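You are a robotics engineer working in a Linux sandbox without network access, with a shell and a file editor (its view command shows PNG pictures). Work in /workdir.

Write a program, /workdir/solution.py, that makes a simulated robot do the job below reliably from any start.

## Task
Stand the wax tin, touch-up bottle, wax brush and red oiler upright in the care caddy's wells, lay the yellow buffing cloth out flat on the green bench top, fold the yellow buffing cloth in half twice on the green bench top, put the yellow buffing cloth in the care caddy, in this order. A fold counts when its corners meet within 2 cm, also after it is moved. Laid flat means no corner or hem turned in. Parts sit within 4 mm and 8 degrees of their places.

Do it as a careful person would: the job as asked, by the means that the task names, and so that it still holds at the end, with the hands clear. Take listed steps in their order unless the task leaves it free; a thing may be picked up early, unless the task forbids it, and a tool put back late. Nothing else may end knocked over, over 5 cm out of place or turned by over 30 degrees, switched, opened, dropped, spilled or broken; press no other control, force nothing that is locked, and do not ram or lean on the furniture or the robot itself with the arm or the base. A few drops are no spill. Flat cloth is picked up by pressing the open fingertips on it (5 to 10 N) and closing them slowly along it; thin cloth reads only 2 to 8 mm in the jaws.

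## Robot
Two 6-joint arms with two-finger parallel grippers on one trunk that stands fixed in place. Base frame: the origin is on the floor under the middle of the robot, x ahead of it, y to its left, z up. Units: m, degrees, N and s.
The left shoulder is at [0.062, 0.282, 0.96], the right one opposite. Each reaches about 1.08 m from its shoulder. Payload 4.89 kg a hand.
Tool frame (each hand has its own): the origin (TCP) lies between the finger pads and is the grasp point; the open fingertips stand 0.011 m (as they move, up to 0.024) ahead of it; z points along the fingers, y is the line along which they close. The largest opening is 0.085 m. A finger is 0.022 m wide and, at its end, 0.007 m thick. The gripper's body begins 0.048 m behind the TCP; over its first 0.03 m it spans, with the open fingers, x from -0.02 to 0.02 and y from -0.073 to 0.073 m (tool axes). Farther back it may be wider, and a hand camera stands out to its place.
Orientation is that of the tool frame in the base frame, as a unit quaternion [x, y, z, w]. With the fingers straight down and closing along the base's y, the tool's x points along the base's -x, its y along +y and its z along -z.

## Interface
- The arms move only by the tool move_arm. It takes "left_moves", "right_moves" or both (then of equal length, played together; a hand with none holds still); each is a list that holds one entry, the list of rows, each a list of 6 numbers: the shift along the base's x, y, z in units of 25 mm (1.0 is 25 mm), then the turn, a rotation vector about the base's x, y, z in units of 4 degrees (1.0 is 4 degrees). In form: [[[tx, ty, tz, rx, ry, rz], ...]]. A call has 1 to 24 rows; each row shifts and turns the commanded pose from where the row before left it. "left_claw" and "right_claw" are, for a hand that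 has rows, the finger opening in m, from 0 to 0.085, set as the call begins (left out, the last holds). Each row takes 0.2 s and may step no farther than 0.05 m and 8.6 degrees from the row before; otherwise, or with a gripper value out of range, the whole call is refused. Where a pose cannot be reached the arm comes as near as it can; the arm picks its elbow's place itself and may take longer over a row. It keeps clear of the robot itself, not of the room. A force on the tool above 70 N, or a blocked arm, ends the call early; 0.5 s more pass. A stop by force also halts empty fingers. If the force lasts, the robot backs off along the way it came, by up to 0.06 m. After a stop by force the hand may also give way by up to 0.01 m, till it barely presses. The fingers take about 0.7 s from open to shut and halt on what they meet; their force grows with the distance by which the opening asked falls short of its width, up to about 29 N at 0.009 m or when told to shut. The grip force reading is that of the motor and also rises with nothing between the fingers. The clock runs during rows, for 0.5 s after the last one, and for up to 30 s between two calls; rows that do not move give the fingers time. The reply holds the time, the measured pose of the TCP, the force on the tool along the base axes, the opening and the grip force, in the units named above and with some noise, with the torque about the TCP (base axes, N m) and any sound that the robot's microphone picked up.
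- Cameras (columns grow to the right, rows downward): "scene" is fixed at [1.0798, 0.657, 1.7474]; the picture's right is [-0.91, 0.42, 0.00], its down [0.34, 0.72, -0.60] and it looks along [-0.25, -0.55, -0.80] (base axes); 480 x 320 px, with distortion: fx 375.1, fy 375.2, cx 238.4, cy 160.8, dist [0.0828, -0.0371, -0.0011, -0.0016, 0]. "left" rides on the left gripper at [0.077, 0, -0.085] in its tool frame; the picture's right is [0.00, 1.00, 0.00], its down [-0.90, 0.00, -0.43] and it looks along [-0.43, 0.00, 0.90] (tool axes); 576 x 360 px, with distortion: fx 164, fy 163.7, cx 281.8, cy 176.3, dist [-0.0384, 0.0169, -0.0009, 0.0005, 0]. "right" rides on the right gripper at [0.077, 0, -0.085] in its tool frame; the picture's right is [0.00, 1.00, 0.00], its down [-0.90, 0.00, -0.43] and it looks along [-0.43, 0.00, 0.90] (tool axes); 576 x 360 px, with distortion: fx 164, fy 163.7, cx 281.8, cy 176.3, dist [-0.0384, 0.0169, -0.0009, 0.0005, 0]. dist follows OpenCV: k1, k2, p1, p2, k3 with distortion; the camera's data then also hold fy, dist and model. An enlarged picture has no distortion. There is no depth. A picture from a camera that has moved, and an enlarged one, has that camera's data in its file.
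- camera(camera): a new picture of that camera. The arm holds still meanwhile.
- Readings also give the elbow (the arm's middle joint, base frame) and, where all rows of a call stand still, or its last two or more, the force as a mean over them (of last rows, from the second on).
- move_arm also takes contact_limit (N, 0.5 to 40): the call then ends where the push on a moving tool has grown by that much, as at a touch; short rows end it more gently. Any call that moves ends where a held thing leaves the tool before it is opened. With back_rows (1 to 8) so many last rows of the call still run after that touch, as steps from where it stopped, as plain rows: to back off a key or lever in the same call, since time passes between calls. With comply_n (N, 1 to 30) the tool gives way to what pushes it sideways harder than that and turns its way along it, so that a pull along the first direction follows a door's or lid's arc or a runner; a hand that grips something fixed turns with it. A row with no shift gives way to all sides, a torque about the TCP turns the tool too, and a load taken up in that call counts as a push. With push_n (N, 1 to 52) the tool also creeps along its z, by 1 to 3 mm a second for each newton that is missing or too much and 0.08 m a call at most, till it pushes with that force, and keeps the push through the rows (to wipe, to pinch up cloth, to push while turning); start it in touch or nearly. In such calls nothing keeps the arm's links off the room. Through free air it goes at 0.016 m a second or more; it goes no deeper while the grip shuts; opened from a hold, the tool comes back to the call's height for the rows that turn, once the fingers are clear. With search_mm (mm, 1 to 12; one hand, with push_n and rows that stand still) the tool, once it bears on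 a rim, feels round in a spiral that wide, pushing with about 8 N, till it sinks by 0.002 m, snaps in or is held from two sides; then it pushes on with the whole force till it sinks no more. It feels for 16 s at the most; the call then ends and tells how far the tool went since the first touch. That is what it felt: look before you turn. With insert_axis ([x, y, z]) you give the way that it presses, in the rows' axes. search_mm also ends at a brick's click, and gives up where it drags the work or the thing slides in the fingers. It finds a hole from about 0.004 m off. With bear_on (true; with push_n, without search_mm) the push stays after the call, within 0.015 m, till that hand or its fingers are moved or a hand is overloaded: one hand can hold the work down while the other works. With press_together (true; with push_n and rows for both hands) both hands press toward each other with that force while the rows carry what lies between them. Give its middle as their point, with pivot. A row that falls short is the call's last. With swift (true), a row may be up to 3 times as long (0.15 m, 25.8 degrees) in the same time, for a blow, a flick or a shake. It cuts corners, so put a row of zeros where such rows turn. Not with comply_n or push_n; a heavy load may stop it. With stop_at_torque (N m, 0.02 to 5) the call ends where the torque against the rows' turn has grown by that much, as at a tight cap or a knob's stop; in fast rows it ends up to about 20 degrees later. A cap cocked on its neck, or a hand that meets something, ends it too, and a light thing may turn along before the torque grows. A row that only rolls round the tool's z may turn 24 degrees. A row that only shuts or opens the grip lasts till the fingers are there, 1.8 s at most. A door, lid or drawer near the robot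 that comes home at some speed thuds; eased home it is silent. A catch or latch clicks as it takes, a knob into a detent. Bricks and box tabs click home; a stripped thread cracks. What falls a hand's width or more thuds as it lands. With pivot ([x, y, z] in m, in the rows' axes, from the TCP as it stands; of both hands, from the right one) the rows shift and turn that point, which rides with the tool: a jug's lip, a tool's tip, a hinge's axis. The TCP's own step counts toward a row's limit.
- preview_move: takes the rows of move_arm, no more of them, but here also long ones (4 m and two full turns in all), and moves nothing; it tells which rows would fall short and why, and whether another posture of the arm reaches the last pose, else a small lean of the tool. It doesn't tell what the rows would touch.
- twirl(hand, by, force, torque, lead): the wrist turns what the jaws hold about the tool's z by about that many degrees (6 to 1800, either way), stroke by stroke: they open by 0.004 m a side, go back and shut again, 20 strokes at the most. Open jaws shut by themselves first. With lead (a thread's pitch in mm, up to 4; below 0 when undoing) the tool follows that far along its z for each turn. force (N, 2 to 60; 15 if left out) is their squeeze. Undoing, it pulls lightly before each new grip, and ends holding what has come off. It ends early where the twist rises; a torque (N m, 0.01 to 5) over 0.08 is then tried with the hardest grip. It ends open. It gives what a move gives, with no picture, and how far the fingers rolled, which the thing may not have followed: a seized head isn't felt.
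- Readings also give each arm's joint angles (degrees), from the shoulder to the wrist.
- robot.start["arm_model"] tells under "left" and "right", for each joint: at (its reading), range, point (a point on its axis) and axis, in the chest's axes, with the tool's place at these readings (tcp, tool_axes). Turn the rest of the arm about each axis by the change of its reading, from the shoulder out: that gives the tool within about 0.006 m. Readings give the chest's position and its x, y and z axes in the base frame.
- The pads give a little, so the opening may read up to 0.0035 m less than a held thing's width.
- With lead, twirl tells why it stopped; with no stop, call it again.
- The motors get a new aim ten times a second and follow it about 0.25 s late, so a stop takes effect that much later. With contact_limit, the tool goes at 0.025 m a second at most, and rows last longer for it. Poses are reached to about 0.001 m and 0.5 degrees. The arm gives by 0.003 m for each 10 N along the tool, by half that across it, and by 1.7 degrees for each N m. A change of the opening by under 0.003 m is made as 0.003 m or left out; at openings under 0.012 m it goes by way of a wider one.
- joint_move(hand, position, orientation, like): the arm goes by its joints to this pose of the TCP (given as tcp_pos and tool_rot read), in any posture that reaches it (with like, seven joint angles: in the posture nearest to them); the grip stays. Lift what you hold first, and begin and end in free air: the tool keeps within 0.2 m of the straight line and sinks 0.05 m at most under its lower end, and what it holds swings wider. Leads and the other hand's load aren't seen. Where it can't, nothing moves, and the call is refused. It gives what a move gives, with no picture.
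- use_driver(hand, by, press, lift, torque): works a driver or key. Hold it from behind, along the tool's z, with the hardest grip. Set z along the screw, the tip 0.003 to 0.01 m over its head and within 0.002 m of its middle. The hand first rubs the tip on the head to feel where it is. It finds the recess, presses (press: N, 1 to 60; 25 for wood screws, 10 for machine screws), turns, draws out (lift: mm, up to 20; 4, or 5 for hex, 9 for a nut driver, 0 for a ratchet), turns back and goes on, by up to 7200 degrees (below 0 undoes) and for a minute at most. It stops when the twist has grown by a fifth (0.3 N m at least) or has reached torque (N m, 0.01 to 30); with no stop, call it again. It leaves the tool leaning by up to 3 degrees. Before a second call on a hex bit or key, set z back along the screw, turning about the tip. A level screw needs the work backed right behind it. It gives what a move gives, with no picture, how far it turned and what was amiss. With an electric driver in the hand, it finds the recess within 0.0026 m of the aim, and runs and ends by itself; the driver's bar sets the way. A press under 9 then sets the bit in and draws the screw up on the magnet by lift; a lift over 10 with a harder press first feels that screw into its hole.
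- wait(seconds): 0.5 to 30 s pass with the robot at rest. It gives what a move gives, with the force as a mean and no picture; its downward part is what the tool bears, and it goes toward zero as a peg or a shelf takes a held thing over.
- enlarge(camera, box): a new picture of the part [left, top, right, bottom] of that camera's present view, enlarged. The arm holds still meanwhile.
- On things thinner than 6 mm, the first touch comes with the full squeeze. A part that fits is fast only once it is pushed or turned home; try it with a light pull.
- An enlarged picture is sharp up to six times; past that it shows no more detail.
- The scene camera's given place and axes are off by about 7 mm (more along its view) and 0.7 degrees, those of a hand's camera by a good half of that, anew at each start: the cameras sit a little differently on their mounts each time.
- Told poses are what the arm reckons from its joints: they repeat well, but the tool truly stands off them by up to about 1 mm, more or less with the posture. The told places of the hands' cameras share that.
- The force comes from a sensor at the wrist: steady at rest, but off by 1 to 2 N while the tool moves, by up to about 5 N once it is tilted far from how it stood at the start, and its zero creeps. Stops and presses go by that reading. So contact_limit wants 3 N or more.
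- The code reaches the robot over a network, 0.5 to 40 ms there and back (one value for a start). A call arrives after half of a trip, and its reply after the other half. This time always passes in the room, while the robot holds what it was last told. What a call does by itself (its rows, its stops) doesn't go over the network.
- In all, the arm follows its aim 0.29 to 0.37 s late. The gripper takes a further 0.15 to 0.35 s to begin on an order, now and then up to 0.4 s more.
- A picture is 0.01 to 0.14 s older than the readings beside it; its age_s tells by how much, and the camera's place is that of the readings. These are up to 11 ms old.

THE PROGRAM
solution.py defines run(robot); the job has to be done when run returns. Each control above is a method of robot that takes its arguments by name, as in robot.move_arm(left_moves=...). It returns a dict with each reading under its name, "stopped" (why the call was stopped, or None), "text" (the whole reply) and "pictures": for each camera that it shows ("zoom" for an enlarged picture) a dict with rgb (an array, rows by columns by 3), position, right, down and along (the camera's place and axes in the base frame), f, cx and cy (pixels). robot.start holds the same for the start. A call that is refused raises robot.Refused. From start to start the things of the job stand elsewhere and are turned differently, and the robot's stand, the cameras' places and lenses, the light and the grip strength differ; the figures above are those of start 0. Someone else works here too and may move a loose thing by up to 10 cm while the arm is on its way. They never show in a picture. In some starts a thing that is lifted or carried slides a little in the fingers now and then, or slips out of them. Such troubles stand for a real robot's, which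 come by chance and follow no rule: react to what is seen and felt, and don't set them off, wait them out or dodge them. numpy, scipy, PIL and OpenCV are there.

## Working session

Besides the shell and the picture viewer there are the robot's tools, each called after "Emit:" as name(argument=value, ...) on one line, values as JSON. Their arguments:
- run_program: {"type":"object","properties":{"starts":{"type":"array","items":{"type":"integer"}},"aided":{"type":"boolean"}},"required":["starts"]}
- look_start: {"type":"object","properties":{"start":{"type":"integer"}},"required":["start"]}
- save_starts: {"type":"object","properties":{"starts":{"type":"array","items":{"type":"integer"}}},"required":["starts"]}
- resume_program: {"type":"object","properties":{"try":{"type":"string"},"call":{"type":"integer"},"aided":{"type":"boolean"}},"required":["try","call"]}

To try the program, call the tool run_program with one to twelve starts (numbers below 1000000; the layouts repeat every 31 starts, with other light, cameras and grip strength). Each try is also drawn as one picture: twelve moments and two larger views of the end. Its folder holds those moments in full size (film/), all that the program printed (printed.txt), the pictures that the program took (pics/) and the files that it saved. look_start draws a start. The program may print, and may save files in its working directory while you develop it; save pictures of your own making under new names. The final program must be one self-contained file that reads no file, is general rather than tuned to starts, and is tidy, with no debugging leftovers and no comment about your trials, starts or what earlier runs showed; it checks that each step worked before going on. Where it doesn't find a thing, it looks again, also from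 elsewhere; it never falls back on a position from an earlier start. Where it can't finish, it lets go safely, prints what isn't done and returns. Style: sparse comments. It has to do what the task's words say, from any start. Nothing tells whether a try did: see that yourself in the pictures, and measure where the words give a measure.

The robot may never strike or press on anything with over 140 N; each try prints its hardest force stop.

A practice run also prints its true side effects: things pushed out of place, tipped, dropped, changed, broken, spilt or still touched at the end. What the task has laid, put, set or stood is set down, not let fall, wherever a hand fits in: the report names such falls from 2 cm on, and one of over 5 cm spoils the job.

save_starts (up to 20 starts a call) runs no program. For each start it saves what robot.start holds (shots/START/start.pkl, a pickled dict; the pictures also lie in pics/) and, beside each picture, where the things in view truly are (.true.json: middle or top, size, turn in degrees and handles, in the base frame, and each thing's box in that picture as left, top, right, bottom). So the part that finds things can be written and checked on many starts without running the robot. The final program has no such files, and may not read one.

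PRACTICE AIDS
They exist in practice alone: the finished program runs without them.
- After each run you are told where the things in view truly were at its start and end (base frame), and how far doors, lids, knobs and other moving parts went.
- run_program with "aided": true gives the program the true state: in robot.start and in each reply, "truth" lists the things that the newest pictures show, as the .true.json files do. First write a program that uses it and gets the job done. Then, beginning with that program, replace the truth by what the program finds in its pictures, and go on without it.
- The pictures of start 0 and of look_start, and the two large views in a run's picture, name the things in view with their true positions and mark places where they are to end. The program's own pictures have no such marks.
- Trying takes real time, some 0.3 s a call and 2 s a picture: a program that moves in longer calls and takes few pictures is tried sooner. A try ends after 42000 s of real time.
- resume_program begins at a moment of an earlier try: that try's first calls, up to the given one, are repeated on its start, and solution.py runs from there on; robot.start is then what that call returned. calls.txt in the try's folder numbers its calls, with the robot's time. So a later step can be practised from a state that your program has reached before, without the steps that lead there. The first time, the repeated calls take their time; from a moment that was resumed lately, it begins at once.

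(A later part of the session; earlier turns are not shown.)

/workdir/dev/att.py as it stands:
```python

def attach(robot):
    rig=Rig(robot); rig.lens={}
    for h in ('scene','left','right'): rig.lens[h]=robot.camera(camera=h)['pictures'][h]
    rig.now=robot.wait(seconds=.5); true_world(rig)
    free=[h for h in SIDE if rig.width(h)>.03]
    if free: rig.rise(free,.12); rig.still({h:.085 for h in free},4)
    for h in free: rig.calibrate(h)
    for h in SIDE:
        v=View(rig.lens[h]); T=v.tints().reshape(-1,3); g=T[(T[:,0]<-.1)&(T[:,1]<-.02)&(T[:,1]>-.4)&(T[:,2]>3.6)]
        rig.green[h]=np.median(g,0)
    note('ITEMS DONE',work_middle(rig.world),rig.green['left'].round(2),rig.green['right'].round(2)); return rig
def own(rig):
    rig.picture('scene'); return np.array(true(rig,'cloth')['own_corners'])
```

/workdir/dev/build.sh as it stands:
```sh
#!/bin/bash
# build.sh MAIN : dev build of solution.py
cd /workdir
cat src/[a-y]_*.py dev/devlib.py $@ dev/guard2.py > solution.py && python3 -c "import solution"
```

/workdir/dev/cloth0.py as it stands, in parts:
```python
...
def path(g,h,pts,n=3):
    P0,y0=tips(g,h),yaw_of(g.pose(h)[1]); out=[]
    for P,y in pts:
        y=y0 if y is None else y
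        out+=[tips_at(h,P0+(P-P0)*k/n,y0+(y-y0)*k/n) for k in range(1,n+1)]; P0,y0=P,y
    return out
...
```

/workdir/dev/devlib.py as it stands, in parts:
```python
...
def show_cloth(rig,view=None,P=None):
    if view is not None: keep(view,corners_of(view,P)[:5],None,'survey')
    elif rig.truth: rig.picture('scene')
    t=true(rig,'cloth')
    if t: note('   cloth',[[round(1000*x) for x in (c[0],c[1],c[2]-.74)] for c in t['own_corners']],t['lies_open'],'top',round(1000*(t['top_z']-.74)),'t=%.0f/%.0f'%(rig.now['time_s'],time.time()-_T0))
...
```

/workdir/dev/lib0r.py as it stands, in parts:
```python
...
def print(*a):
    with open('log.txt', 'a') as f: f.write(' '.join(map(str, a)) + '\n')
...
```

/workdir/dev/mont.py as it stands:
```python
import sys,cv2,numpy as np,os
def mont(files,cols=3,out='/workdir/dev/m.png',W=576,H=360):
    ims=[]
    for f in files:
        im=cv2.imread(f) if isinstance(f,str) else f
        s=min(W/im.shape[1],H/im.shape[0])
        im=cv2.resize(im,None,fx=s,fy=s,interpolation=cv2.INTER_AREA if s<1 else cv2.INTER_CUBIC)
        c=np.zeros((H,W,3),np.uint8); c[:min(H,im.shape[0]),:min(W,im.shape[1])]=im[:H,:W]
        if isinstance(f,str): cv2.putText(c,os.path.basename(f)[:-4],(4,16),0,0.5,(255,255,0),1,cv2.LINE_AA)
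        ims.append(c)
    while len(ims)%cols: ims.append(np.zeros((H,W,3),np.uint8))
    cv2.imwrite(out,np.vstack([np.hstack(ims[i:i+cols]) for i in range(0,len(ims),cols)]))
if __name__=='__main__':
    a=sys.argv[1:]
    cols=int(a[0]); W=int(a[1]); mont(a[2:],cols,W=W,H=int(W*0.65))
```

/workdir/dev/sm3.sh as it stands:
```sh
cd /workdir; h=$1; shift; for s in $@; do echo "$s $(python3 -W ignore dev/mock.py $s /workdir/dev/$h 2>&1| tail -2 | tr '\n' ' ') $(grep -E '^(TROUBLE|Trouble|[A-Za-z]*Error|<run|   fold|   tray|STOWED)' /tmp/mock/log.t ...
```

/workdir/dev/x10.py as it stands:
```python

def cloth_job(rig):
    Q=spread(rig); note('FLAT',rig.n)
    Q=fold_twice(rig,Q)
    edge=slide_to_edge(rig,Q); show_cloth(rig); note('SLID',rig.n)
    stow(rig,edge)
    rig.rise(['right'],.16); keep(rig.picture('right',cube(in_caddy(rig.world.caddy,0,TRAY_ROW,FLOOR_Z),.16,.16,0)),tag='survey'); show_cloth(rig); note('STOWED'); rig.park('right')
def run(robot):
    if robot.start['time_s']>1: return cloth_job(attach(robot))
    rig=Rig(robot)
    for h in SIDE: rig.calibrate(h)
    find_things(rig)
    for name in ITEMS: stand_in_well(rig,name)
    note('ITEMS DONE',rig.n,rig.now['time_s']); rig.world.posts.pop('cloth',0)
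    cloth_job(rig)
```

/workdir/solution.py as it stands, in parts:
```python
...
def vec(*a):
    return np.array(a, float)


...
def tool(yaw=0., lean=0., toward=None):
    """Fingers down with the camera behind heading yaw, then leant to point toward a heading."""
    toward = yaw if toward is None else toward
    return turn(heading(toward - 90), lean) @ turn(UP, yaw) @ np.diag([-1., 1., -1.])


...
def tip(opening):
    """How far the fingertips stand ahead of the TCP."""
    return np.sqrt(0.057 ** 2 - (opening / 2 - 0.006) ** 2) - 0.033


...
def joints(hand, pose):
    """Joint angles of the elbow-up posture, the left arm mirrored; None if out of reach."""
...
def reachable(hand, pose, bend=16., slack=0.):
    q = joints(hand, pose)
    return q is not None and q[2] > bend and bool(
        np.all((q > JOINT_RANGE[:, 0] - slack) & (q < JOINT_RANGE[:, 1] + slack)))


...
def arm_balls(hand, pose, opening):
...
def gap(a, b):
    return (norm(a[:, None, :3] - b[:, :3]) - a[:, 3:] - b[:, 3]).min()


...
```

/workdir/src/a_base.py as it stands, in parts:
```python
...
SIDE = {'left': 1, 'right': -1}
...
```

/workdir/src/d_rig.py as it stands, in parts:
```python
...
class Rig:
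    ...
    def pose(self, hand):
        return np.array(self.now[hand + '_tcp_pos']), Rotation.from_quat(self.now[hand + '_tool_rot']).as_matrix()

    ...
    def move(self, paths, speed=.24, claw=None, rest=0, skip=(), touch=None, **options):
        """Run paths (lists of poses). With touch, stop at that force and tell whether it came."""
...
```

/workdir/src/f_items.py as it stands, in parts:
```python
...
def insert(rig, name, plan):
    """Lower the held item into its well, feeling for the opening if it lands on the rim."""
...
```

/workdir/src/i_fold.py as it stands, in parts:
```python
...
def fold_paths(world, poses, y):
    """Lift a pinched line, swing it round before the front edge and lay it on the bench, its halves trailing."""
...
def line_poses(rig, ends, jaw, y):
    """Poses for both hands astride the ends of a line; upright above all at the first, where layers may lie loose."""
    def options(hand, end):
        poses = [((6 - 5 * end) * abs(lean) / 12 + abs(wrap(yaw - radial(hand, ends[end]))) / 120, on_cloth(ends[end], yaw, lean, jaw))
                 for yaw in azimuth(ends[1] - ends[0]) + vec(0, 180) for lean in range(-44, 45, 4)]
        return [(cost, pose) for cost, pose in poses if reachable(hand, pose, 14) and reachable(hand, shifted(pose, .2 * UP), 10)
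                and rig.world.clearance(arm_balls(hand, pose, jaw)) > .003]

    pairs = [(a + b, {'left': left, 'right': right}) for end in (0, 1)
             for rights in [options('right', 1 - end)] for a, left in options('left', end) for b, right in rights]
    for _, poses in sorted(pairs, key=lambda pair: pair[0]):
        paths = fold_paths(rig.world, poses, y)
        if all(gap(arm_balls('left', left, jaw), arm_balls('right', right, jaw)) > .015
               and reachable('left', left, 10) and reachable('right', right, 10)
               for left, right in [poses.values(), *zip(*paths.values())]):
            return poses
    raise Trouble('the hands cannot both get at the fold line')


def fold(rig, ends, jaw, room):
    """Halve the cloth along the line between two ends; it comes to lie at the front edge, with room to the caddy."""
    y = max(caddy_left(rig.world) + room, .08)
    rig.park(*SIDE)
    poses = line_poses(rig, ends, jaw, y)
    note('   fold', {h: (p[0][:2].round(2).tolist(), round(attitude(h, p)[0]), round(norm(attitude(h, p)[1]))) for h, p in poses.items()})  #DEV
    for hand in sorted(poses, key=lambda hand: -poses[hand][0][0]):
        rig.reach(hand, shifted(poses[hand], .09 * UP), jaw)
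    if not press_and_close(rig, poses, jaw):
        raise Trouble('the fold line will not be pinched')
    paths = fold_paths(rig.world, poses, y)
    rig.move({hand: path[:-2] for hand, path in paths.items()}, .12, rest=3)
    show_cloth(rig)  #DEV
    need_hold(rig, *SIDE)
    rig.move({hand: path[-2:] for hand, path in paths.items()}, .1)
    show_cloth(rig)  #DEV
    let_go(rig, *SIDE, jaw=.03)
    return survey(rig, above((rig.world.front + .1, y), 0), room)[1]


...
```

```bash
cd /workdir && grep -n "pinch " runs/02[123]_*/log.txt | cut -c1-120 | head -20; grep -B1 -A4 -h "pinch left.*right" runs/016_*/log.txt runs/015_*/log.txt | cut -c1-150 | head -70; grep -n -A14 "^def press_and_close" runs/016_start83/solution.py; grep -h '  !' runs/024_start83/log.txt | head
```

```text
runs/021_start83/log.txt:8:   pinch left 0.0027 lean 0
runs/021_start83/log.txt:10:   pinch right 0.0024 lean 0
runs/021_start83/log.txt:20:   pinch left 0.0024 lean 0
runs/021_start83/log.txt:22:   pinch right 0.0024 lean 0
runs/022_start83/log.txt:6:   pinch left 0.0027 lean 0
runs/022_start83/log.txt:9:   pinch right 0.0024 lean 0
runs/023_start83/log.txt:10:   pinch left 0.0033 lean 0
runs/023_start83/log.txt:12:   pinch right 0.0048 lean 0
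FLAT 294
   pinch left 0.0053 lean 0 right 0.0029 lean 0
   cloth [[643, 288, 4], [648, -41, 1], [941, -36, 1], [890, 266, 1]] 0.83 top 20 t=518/1212
   cloth [[513, 273, 40], [498, -52, 24], [499, -58, 25], [513, 241, 38]] 0.11 top 190 t=524/1231
   cloth [[626, 284, 6], [633, -47, 5], [636, -53, 5], [639, 260, 3]] 0.49 top 24 t=540/1267
FOLD1 313
   shape [344. 174. 327. 157.] blunt 13 skew 13 area 0.502
   pinch left 0.0036 lean 12 right 0.0041 lean 30
   cloth [[619, 264, 5], [631, -20, 4], [634, -27, 4], [637, 249, 3]] 0.42 top 26 t=557/1306
   cloth [[614, -8, 38], [635, -39, 41], [625, -32, 31], [634, -10, 43]] 0.08 top 194 t=562/1331
   cloth [[603, 137, 1], [630, 118, 6], [625, 105, 7], [635, 125, 1]] 0.25 top 33 t=578/1383
FOLD2 332
--
FLAT 248
   pinch left 0.0036 lean 0 right 0.0028 lean 0
   cloth [[636, -59, 1], [929, -59, 13], [943, 270, 1], [646, 278, 4]] 0.9 top 17 t=423/848
   cloth [[487, -55, 20], [497, -48, 23], [493, 279, 22], [493, 273, 24]] 0.1 top 189 t=428/866
   cloth [[618, -56, 3], [619, -56, 1], [626, 278, 1], [626, 274, 5]] 0.5 top 7 t=444/894
FOLD1 267
   shape [170. 334. 168. 339.] blunt 5 skew 3 area 0.520
   pinch left 0.0052 lean 0 right 0.0036 lean 36
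   cloth [[616, -35, 3], [618, -35, 1], [653, 277, 1], [646, 259, 5]] 0.45 top 22 t=465/944
   cloth [[616, -31, 31], [703, -18, 1], [746, 21, 1], [661, -5, 33]] 0.11 top 193 t=469/968
   cloth [[624, 103, 1], [722, 103, 1], [753, 96, 1], [651, 161, 1]] 0.33 top 29 t=485/1018
FOLD2 286
--
FLAT 152
   pinch left 0.0023 lean 0 z 0.7419 F 7.4 right 0.0039 lean 0 z 0.7416 F 7.0
   cloth [[669, 5, 4], [952, 36, 10], [937, 359, 1], [646, 340, 1]] 0.89 top 17 t=237/666
   cloth [[536, 1, 5], [568, 13, 10], [551, 332, 4], [540, 333, 3]] 0.1 top 169 t=242/697
   cloth [[640, 3, 5], [646, 10, 1], [625, 339, 1], [620, 338, 2]] 0.5 top 19 t=245/722
   cloth [[633, 5, 5], [639, 12, 1], [618, 334, 1], [612, 333, 2]] 0.51 top 8 t=258/752
--
   shape [171. 335. 169. 341.] blunt 6 skew 1 area 0.525
   pinch left 0.0069 lean 6 z 0.7426 F 5.5 right 0.0048 lean 18 z 0.7446 F 7.4
   cloth [[634, 21, 5], [638, 28, 1], [618, 316, 1], [614, 315, 2]] 0.46 top 20 t=280/830
   cloth [[638, -43, 5], [644, -29, 5], [639, -27, 4], [631, -19, 11]] 0.06 top 171 t=285/866
   cloth [[631, 37, 2], [638, 40, 1], [635, 46, 1], [628, 88, 1]] 0.25 top 25 t=289/894
   cloth [[626, 37, 2], [633, 40, 1], [631, 45, 1], [626, 88, 1]] 0.27 top 21 t=300/927
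--
FLAT 196
   pinch left 0.0029 lean 0 z 0.7421 F 7.3 right 0.0029 lean 0 z 0.7416 F 6.3
   cloth [[659, 278, 18], [647, -52, 3], [940, -58, 1], [947, 279, 1]] 0.91 top 18 t=319/685
   cloth [[531, 281, 7], [522, -42, 8], [550, -45, 1], [547, 288, 4]] 0.1 top 169 t=324/715
   cloth [[632, 282, 12], [621, -48, 7], [621, -50, 1], [635, 287, 5]] 0.49 top 19 t=328/741
   cloth [[623, 280, 12], [615, -45, 6], [615, -46, 1], [626, 284, 5]] 0.51 top 12 t=339/765
--
   shape [338. 168. 333. 168.] blunt 4 skew 4 area 0.514
   pinch left 0.0029 lean 24 z 0.7465 F 8.2 right 0.0056 lean 0 z 0.7421 F 6.8
   cloth [[623, 262, 12], [623, -32, 3], [624, -39, 1], [629, 271, 5]] 0.46 top 23 t=360/851
   cloth [[617, -59, 7], [613, -91, 9], [672, -91, 1], [670, -18, 2]] 0.11 top 171 t=364/882
   cloth [[621, 25, 1], [627, -10, 8], [695, -54, 26], [679, 2, 1]] 0.26 top 37 t=369/915
   cloth [[620, 22, 1], [628, -16, 1], [693, -60, 3], [678, 0, 1]] 0.28 top 33 t=380/942
1136:def press_and_close(rig, poses, jaw):
1137-    """Press the open fingertips on the cloth and close them along it."""
1138-    claw = {hand: jaw for hand in poses}
1139-    rig.move({hand: [shifted(pose, .05 * UP), shifted(pose, .012 * UP)] for hand, pose in poses.items()}, .12, claw)
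1140-    for hand, pose in poses.items():
1141-        rig.move({hand: [shifted(pose, -.006 * UP)]}, touch=4)
1142-    rig.still(claw, 1, push_n=7)
1143-    rig.still({hand: 0 for hand in poses}, 3, push_n=7)
1144-    note('   pinch', *['%s %.4f lean %.0f' % (h, rig.width(h), angle(p[1][:, 2], -UP)) for h, p in poses.items()])  #DEV
1145-    return all(holds(rig, hand) for hand in poses)
1146-
1147-
1148-def pinch(rig, hand, corner, toward):
1149-    """Take a corner, with a larger bite after each miss; gives the corner as last seen."""
1150-    for jaw in (JAW, .054, .066):
```

```bash
cd /workdir && sed -i 's/^PARAM = .*/PARAM = dict(jaw1=.08, jaw2=.08, shift1=0., shift2=.002, facing=90)/' src/i_fold.py && python3 - <<'EOF'
p='/workdir/src/i_fold.py'; s=open(p).read()
s=s.replace('''    paths = fold_paths(rig.world, poses, y)
    rig.move({hand: path[:-2]''','''    show_cloth(rig)  #DEV
    paths = fold_paths(rig.world, {hand: rig.pose(hand) for hand in SIDE}, y)
    rig.move({hand: path[:-2]''')
open(p,'w').write(s)
EOF
bash dev/build.sh dev/att.py dev/x10.py && bash dev/sm3.sh mk4.py 21 29 13
```

```text
21 sim 331.1999999999923     fold {'left': ([0.8, 0.26], -90, 0), 'right': ([0.79, -0.04], 90, 0)}    fold {'left': ([0.77, 0.08], -180, 20), 'right': ([0.64, 0.08], 0, 0)}    tray way -180 facing 90 lean 20 tilt 0 STOWED 
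29 sim 340.09999999999184     fold {'left': ([0.84, 0.3], 90, 0), 'right': ([0.84, -0.0], 90, 0)}    fold {'left': ([0.81, 0.11], -180, 16), 'right': ([0.69, 0.11], 0, 4)}    tray way 0 facing 90 lean 40 tilt 0 STOWED 
13 sim 335.8999999999921     fold {'left': ([0.8, 0.35], 90, 0), 'right': ([0.8, 0.05], 90, 0)}    fold {'left': ([0.77, 0.21], 0, 28), 'right': ([0.64, 0.21], 0, 0)}    tray way 0 facing 90 lean 40 tilt 0 STOWED 
```

Emit:
resume_program(try="023_start83", call=253, aided=true)

```text
start 83: the program ran to its end; ended at 525 s after 77 calls; force stops 0; side effects: none; picture: runs/026_start83/film.png
truly, at the start (base frame, m): care caddy middle [0.866, -0.306, 0.753], turned 89.0 degrees; small wax tin middle [0.613, 0.134, 0.76], turned 114.0 degrees; touch-up bottle middle [0.707, -0.128, 0.783], turned 67.0 degrees; wax brush middle [0.638, 0.309, 0.782], turned -77.0 degrees; red oiler middle [0.739, 0.296, 0.782], turned -102.0 degrees; yellow buffing cloth middle [0.89, 0.15, 0.763], its own corners [[0.846, 0.152, 0.741], [0.903, 0.053, 0.743], [0.853, 0.161, 0.768], [0.926, 0.287, 0.741]], 18% lying open; green bench top top [0.92, -0.125, 0.74], turned -90.0 degrees; care caddy top [0.904, -0.306, 0.746], turned 89.0 degrees
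truly, at the end (base frame, m): care caddy middle [0.865, -0.305, 0.753], turned 90.0 degrees; small wax tin middle [0.754, -0.379, 0.766], turned 103.0 degrees; touch-up bottle middle [0.754, -0.313, 0.789], turned 122.0 degrees; wax brush middle [0.755, -0.26, 0.788], turned -37.0 degrees; red oiler middle [0.756, -0.213, 0.788], turned 146.0 degrees; yellow buffing cloth middle [0.896, -0.305, 0.754], its own corners [[0.953, -0.202, 0.747], [0.94, -0.215, 0.75], [0.91, -0.201, 0.754], [0.948, -0.218, 0.749]], 24% lying open; green bench top top [0.92, -0.125, 0.74], turned -90.0 degrees; care caddy top [0.903, -0.306, 0.746], turned 90.0 degrees; model drawer middle [0.704, 0.545, 0.765], turned -93.0 degrees; model drawer middle [0.704, 0.675, 0.765], turned -88.0 degrees
```

```bash
cd /workdir && tail -n +8 runs/026_start83/log.txt | cut -c1-200
```

```text
   fold {'left': ([0.78, 0.26], 86, 0), 'right': ([0.76, -0.04], 86, 0)}
   pinch left 0.0039 lean 0 right 0.0039 lean 0
   cloth [[655, 291, 6], [635, -43, 8], [898, -66, 5], [915, 268, 10]] 0.81 top 25 t=415/39
   cloth [[525, 250, 55], [522, -83, 56], [542, -90, 55], [548, 240, 59]] 0.09 top 205 t=421/68
   cloth [[651, 249, 6], [674, -84, 1], [683, -86, 1], [666, 244, 1]] 0.43 top 24 t=426/87
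   cloth [[651, 249, 7], [674, -83, 1], [683, -86, 1], [667, 244, 1]] 0.46 top 20 t=437/101
   shape [338. 164. 339. 143.] blunt 13 skew 6 area 0.454
FOLD1 27 2.8
   fold {'left': ([0.78, 0.08], -180, 20), 'right': ([0.68, 0.08], 0, 8)}
   pinch left 0.0036 lean 20 right 0.0051 lean 8
   cloth [[633, 205, 3], [653, -36, 1], [662, -41, 1], [646, 205, 1]] 0.37 top 40 t=458/146
   cloth [[529, -22, 81], [552, 2, 62], [532, 7, 58], [526, 13, 61]] 0.08 top 225 t=465/186
   cloth [[673, -33, 3], [686, -7, 1], [679, -3, 2], [660, 3, 1]] 0.23 top 44 t=469/213
   cloth [[673, -36, 2], [686, -11, 1], [679, -7, 2], [659, -1, 1]] 0.24 top 46 t=480/233
   shape [163. 147. 183. 193.] blunt 16 skew 36 area 0.250
FOLD2 48 2.7
   cloth [[737, 155, 2], [715, 133, 1], [721, 128, 2], [740, 117, 1]] 0.25 top 30 t=494/276
SLID 54
   tray way -180 facing 90 lean 20 tilt 0
   level grip 0.0033
   cloth [[663, 88, 73], [641, 77, 95], [662, 57, 79], [649, 87, 94]] 0.08 top 287 t=510/311
   cloth [[942, -157, 1], [923, -147, 1], [908, -147, 1], [942, -161, 3]] 0.08 top 181 t=514/333
   cloth [[953, -202, 7], [939, -216, 10], [910, -201, 14], [948, -219, 9]] 0.22 top 65 t=518/353
   cloth [[953, -202, 7], [940, -215, 10], [910, -201, 14], [948, -218, 9]] 0.24 top 54 t=522/368
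STOWED
real 370
```

```bash
cd /workdir && ls runs/026_start83/*.jpg runs/026_start83/pics/*scene.png | xargs -n1 basename | tr '\n' ' ' && python3 - <<'EOF'
import cv2,sys,glob
sys.path.insert(0,'dev')
from mont import mont
r='runs/026_start83/'
S=sorted(glob.glob(r+'pics/*scene.png'))
V=sorted(glob.glob(r+'v*.jpg'))
mont(V[1:]+[cv2.imread(S[-4])[60:260,230:430],cv2.imread(S[-3])[40:220,130:330],cv2.imread(S[-2])[40:220,130:330]],4,W=400,H=330)
EOF
```

```text
296_scene.png 300_scene.png 315_scene.png 318_scene.png 320_scene.png 337_scene.png 340_scene.png 342_scene.png 356_scene.png 365_scene.png 367_scene.png 369_scene.png 374_scene.png v01_survey.jpg v02_survey.jpg v03_survey.jpg v04_level.jpg v05_level.jpg v06_survey.jpg 
```

View /workdir/dev/m.png

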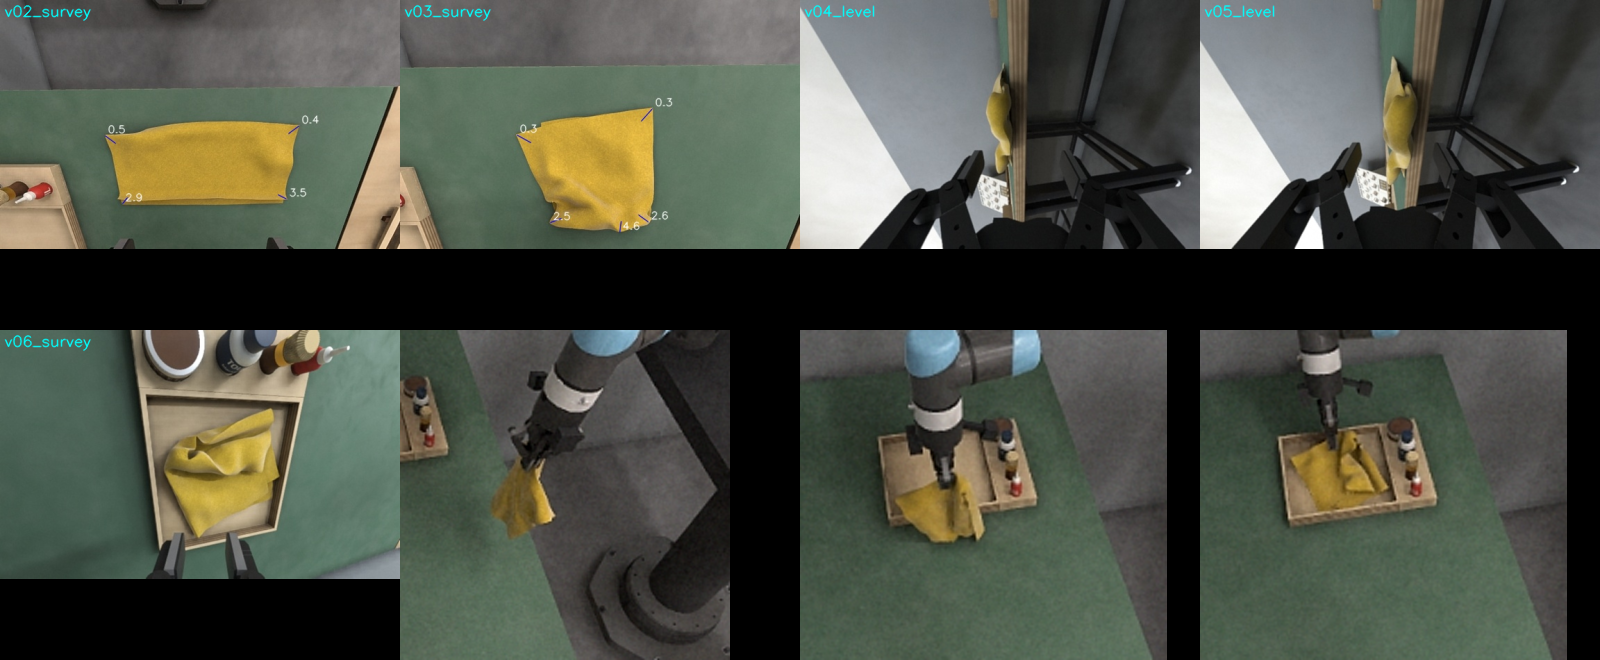

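```bash
cd /workdir; grep -l STOWED runs/016_*/log.txt; for f in $(grep -l STOWED runs/016_*/log.txt); do grep -A12 FOLD2 $f | cut -c1-140; ls $(dirname $f)/v*.jpg | tail -3; done
```

```text
runs/016_start69/log.txt
runs/016_start74/log.txt
FOLD2 332
   shape [162. 176. 180. 163.] blunt 19 skew 11 area 0.262
   cloth [[579, 99, 1], [584, 66, 6], [571, 61, 8], [589, 69, -9]] 0.26 top 33 t=589/1408
SLID 339
   level grip 0.0036
   cloth [[633, -37, 7], [668, -34, 288], [662, -40, 301], [668, -33, 280]] 0.13 top 301 t=605/1438
   cloth [[1006, -345, 7], [1031, -343, 237], [1024, -349, 250], [1033, -342, 229]] 0.13 top 250 t=610/1458
   cloth [[934, -329, 7], [787, -325, 13], [769, -329, 20], [788, -325, 7]] 0.26 top 32 t=620/1495
STOWED
real 1497
runs/016_start69/v28_survey.jpg
runs/016_start69/v29_level.jpg
runs/016_start69/v30_survey.jpg
FOLD2 286
   shape [180. 233. 206. 183.] blunt 45 skew 50 area 0.339
   cloth [[572, 72, -24], [637, 10, 1], [658, -14, 1], [617, 100, 1]] 0.33 top 36 t=496/1037
SLID 293
   level grip 0.002
   cloth [[665, -29, 289], [593, -67, -2], [657, -22, 1], [623, 54, 1]] 0.17 top 300 t=512/1066
   cloth [[750, -173, 238], [697, -148, 22], [684, -95, 1], [670, -133, 3]] 0.2 top 250 t=515/1083
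   cloth [[916, -341, 33], [709, -192, 27], [696, -100, 1], [710, -162, 62]] 0.36 top 76 t=524/1118
STOWED
real 1120
runs/016_start74/v23_survey.jpg
runs/016_start74/v24_level.jpg
runs/016_start74/v25_survey.jpg
```

```bash
cd /workdir && python3 - <<'EOF'
import cv2,sys,glob
sys.path.insert(0,'dev')
from mont import mont
r='runs/016_start69/'
S=sorted(glob.glob(r+'pics/*scene.png'))
mont([r+'v28_survey.jpg',r+'v29_level.jpg',r+'v30_survey.jpg']+S[-3:],3,W=480,H=330)
EOF
```

```text
(no output)
```

View /workdir/dev/m.png

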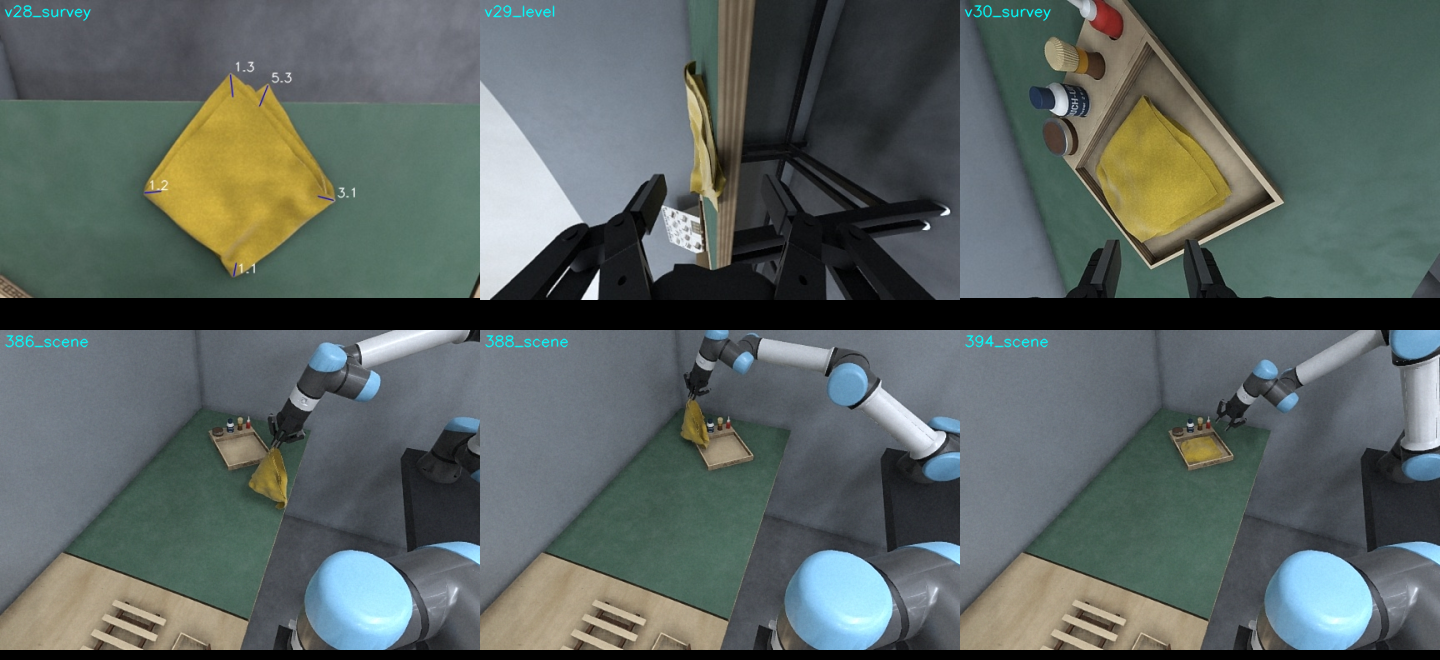

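```bash
cd /workdir
sed -n 70,110p dev/i_fold_v2.py; cat > dev/t19.py <<'EOF'
import sys; sys.path.insert(0,'/workdir')
from solution import *
def lev(hand,p,lean,splay):
    s=SIDE[hand]; R=tool(-s*(90+splay),lean,-s*splay); return p-tip(0)*R[:,2],R
for f in (.595,.645):
  for y in (.05,.09,.13):
    for splay in (0,8,16,24):
        L=[l for l in range(40,92,2) if all(reachable('left',lev('left',vec(f+dx,y+.064,.74+dz),l,splay)) for dx,dz in ((0,0),(-.04,0),(-.04,.04)))]
        Rr=[l for l in range(40,92,2) if all(reachable('right',lev('right',vec(f+dx,y-.064,.74+dz),l,splay)) for dx,dz in ((0,0),(-.04,0),(0,.03)))]
        g=[round(gap(arm_balls('left',lev('left',vec(f,y+.064,.74),l,splay),.06),arm_balls('right',lev('right',vec(f,y-.064,.74),r,splay),.03)),3) for l,r in ((max(L,default=40),max(Rr,default=40)),(55,55))]
        print(f,y,splay,'left',max(L,default=0),'right',max(Rr,default=0),g,joints('left',lev('left',vec(f-.04,y+.064,.74),max(L,default=40)+2,splay)).round())
EOF
python3 dev/t19.py
```

```text
               for facing in (90, -90) for lean in range(-20, 31, 10)]
    for _, yaw, facing, lean in sorted(options):
        way, R = heading(yaw), tool(yaw + facing, lean, yaw + 180)
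        end = middle + (hang - half) * way + .012 * UP
        last = end - tip(0) * R[:, 2], R
        if not reachable('right', last, 20) or rig.world.clearance(arm_balls('right', last, .04), ['caddy']) < .004:
            continue
        try:
            path = [pointing('right', end - back * way + height * UP, yaw + facing)
                    for back, height in ((hang + .04, .28), (hang + .04, hang + .015), (hang - .03, hang - .045))]
        except Trouble:
            continue
        path += [last, shifted(last, .02 * way + .04 * UP), shifted(last, .11 * UP)]
        if not rig.fault(rig.track({'right': path}, .24, {'right': start}), {'right': .04}, ['caddy']):
            return path
    raise Trouble('the right hand cannot bring the cloth into the caddy')


def stow(rig, stack):
    """Take the jutting corners by their faces and trail the folded cloth into the tray."""
    def level(lean, *by):
        R = tool(90, lean, 0)
        return vec(rig.world.front - .005, stack[1], BENCH_Z + .003) + by - tip(0) * R[:, 2], R

    rig.park('left')
    lift = [level(80, 0, 0, .03), level(45, .03, -.02, .14), level(20, .08, -.1, .28)]
    path = tray_path(rig, lift[-1])
    rig.move({'right': [level(20, -.06, 0, .18), level(80, -.06, 0, .02), level(80, -.05, 0, -.01)]}, claw={'right': .08})
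    rig.move({'right': [level(80, -.01, 0, -.01), level(80, 0, 0, 0)]}, .08)
    keep(rig.picture('right'), tag='level')  #DEV
    rig.still({'right': 0}, 4)
    note('   level grip', rig.width('right'))  #DEV
    need_hold(rig, 'right')
    rig.move({'right': lift}, .12)
    show_cloth(rig)  #DEV
    rig.move({'right': path[:2]}, .15, rest=3)
    show_cloth(rig)  #DEV
    need_hold(rig, 'right')
    rig.move({'right': path[2:4]}, .1, skip=['caddy'])
    rig.still({'right': .04}, 4)
    rig.move({'right': path[4:]}, .1, skip=['caddy'])
0.595 0.05 0 left 78 right 90 [np.float64(-0.001), np.float64(-0.008)] [ 32.  74. 116. 268. 122. -84.]
0.595 0.05 8 left 74 right 86 [np.float64(0.03), np.float64(0.02)] [ 27.  73. 122. 269. 108. -85.]
0.595 0.05 16 left 70 right 82 [np.float64(0.062), np.float64(0.05)] [ 20.  70. 126. 269.  94. -89.]
0.595 0.05 24 left 68 right 78 [np.float64(0.094), np.float64(0.08)] [ 14.  70. 129. 268.  81. -93.]
0.595 0.09 0 left 72 right 90 [np.float64(0.006), np.float64(-0.008)] [ 26.  71. 124. 267. 115. -82.]
0.595 0.09 8 left 68 right 90 [np.float64(0.038), np.float64(0.02)] [ 20.  69. 129. 268. 101. -86.]
0.595 0.09 16 left 66 right 86 [np.float64(0.066), np.float64(0.05)] [ 13.  69. 132. 268.  87. -91.]
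0.595 0.09 24 left 66 right 82 [np.float64(0.097), np.float64(0.08)] [  7.  69. 133. 270.  74. -97.]
0.595 0.13 0 left 68 right 90 [np.float64(0.012), np.float64(-0.008)] [ 19.  70. 130. 268. 108. -83.]
0.595 0.13 8 left 64 right 90 [np.float64(0.042), np.float64(0.02)] [ 12.  68. 134. 268.  94. -88.]
0.595 0.13 16 left 62 right 90 [np.float64(0.072), np.float64(0.05)] [  5.  67. 137. 267.  81. -95.]
0.595 0.13 24 left 64 right 88 [np.float64(0.101), np.float64(0.08)] [  -1.   69.  137.  270.   67. -101.]
0.645 0.05 0 left 82 right 90 [np.float64(-0.005), np.float64(-0.008)] [ 29.  77. 108. 268. 118. -87.]
0.645 0.05 8 left 78 right 90 [np.float64(0.03), np.float64(0.02)] [ 23.  74. 114. 268. 105. -87.]
0.645 0.05 16 left 76 right 86 [np.float64(0.063), np.float64(0.05)] [ 18.  73. 118. 269.  92. -90.]
0.645 0.05 24 left 74 right 84 [np.float64(0.097), np.float64(0.08)] [ 12.  72. 120. 268.  78. -93.]
0.645 0.09 0 left 78 right 90 [np.float64(-0.001), np.float64(-0.008)] [ 23.  74. 115. 268. 113. -86.]
0.645 0.09 8 left 74 right 90 [np.float64(0.033), np.float64(0.02)] [ 17.  72. 120. 268.  99. -88.]
0.645 0.09 16 left 72 right 90 [np.float64(0.066), np.float64(0.05)] [ 11.  71. 123. 269.  85. -91.]
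0.645 0.09 24 left 72 right 88 [np.float64(0.099), np.float64(0.08)] [  5.  72. 124. 269.  72. -95.]
0.645 0.13 0 left 74 right 90 [np.float64(0.003), np.float64(-0.008)] [ 17.  72. 121. 269. 106. -86.]
0.645 0.13 8 left 70 right 90 [np.float64(0.036), np.float64(0.02)] [ 10.  70. 126. 268.  92. -89.]
0.645 0.13 16 left 70 right 90 [np.float64(0.067), np.float64(0.05)] [  4.  71. 127. 269.  79. -94.]
0.645 0.13 24 left 70 right 90 [np.float64(0.1), np.float64(0.08)] [ -2.  71. 128. 269.  65. -99.]
```

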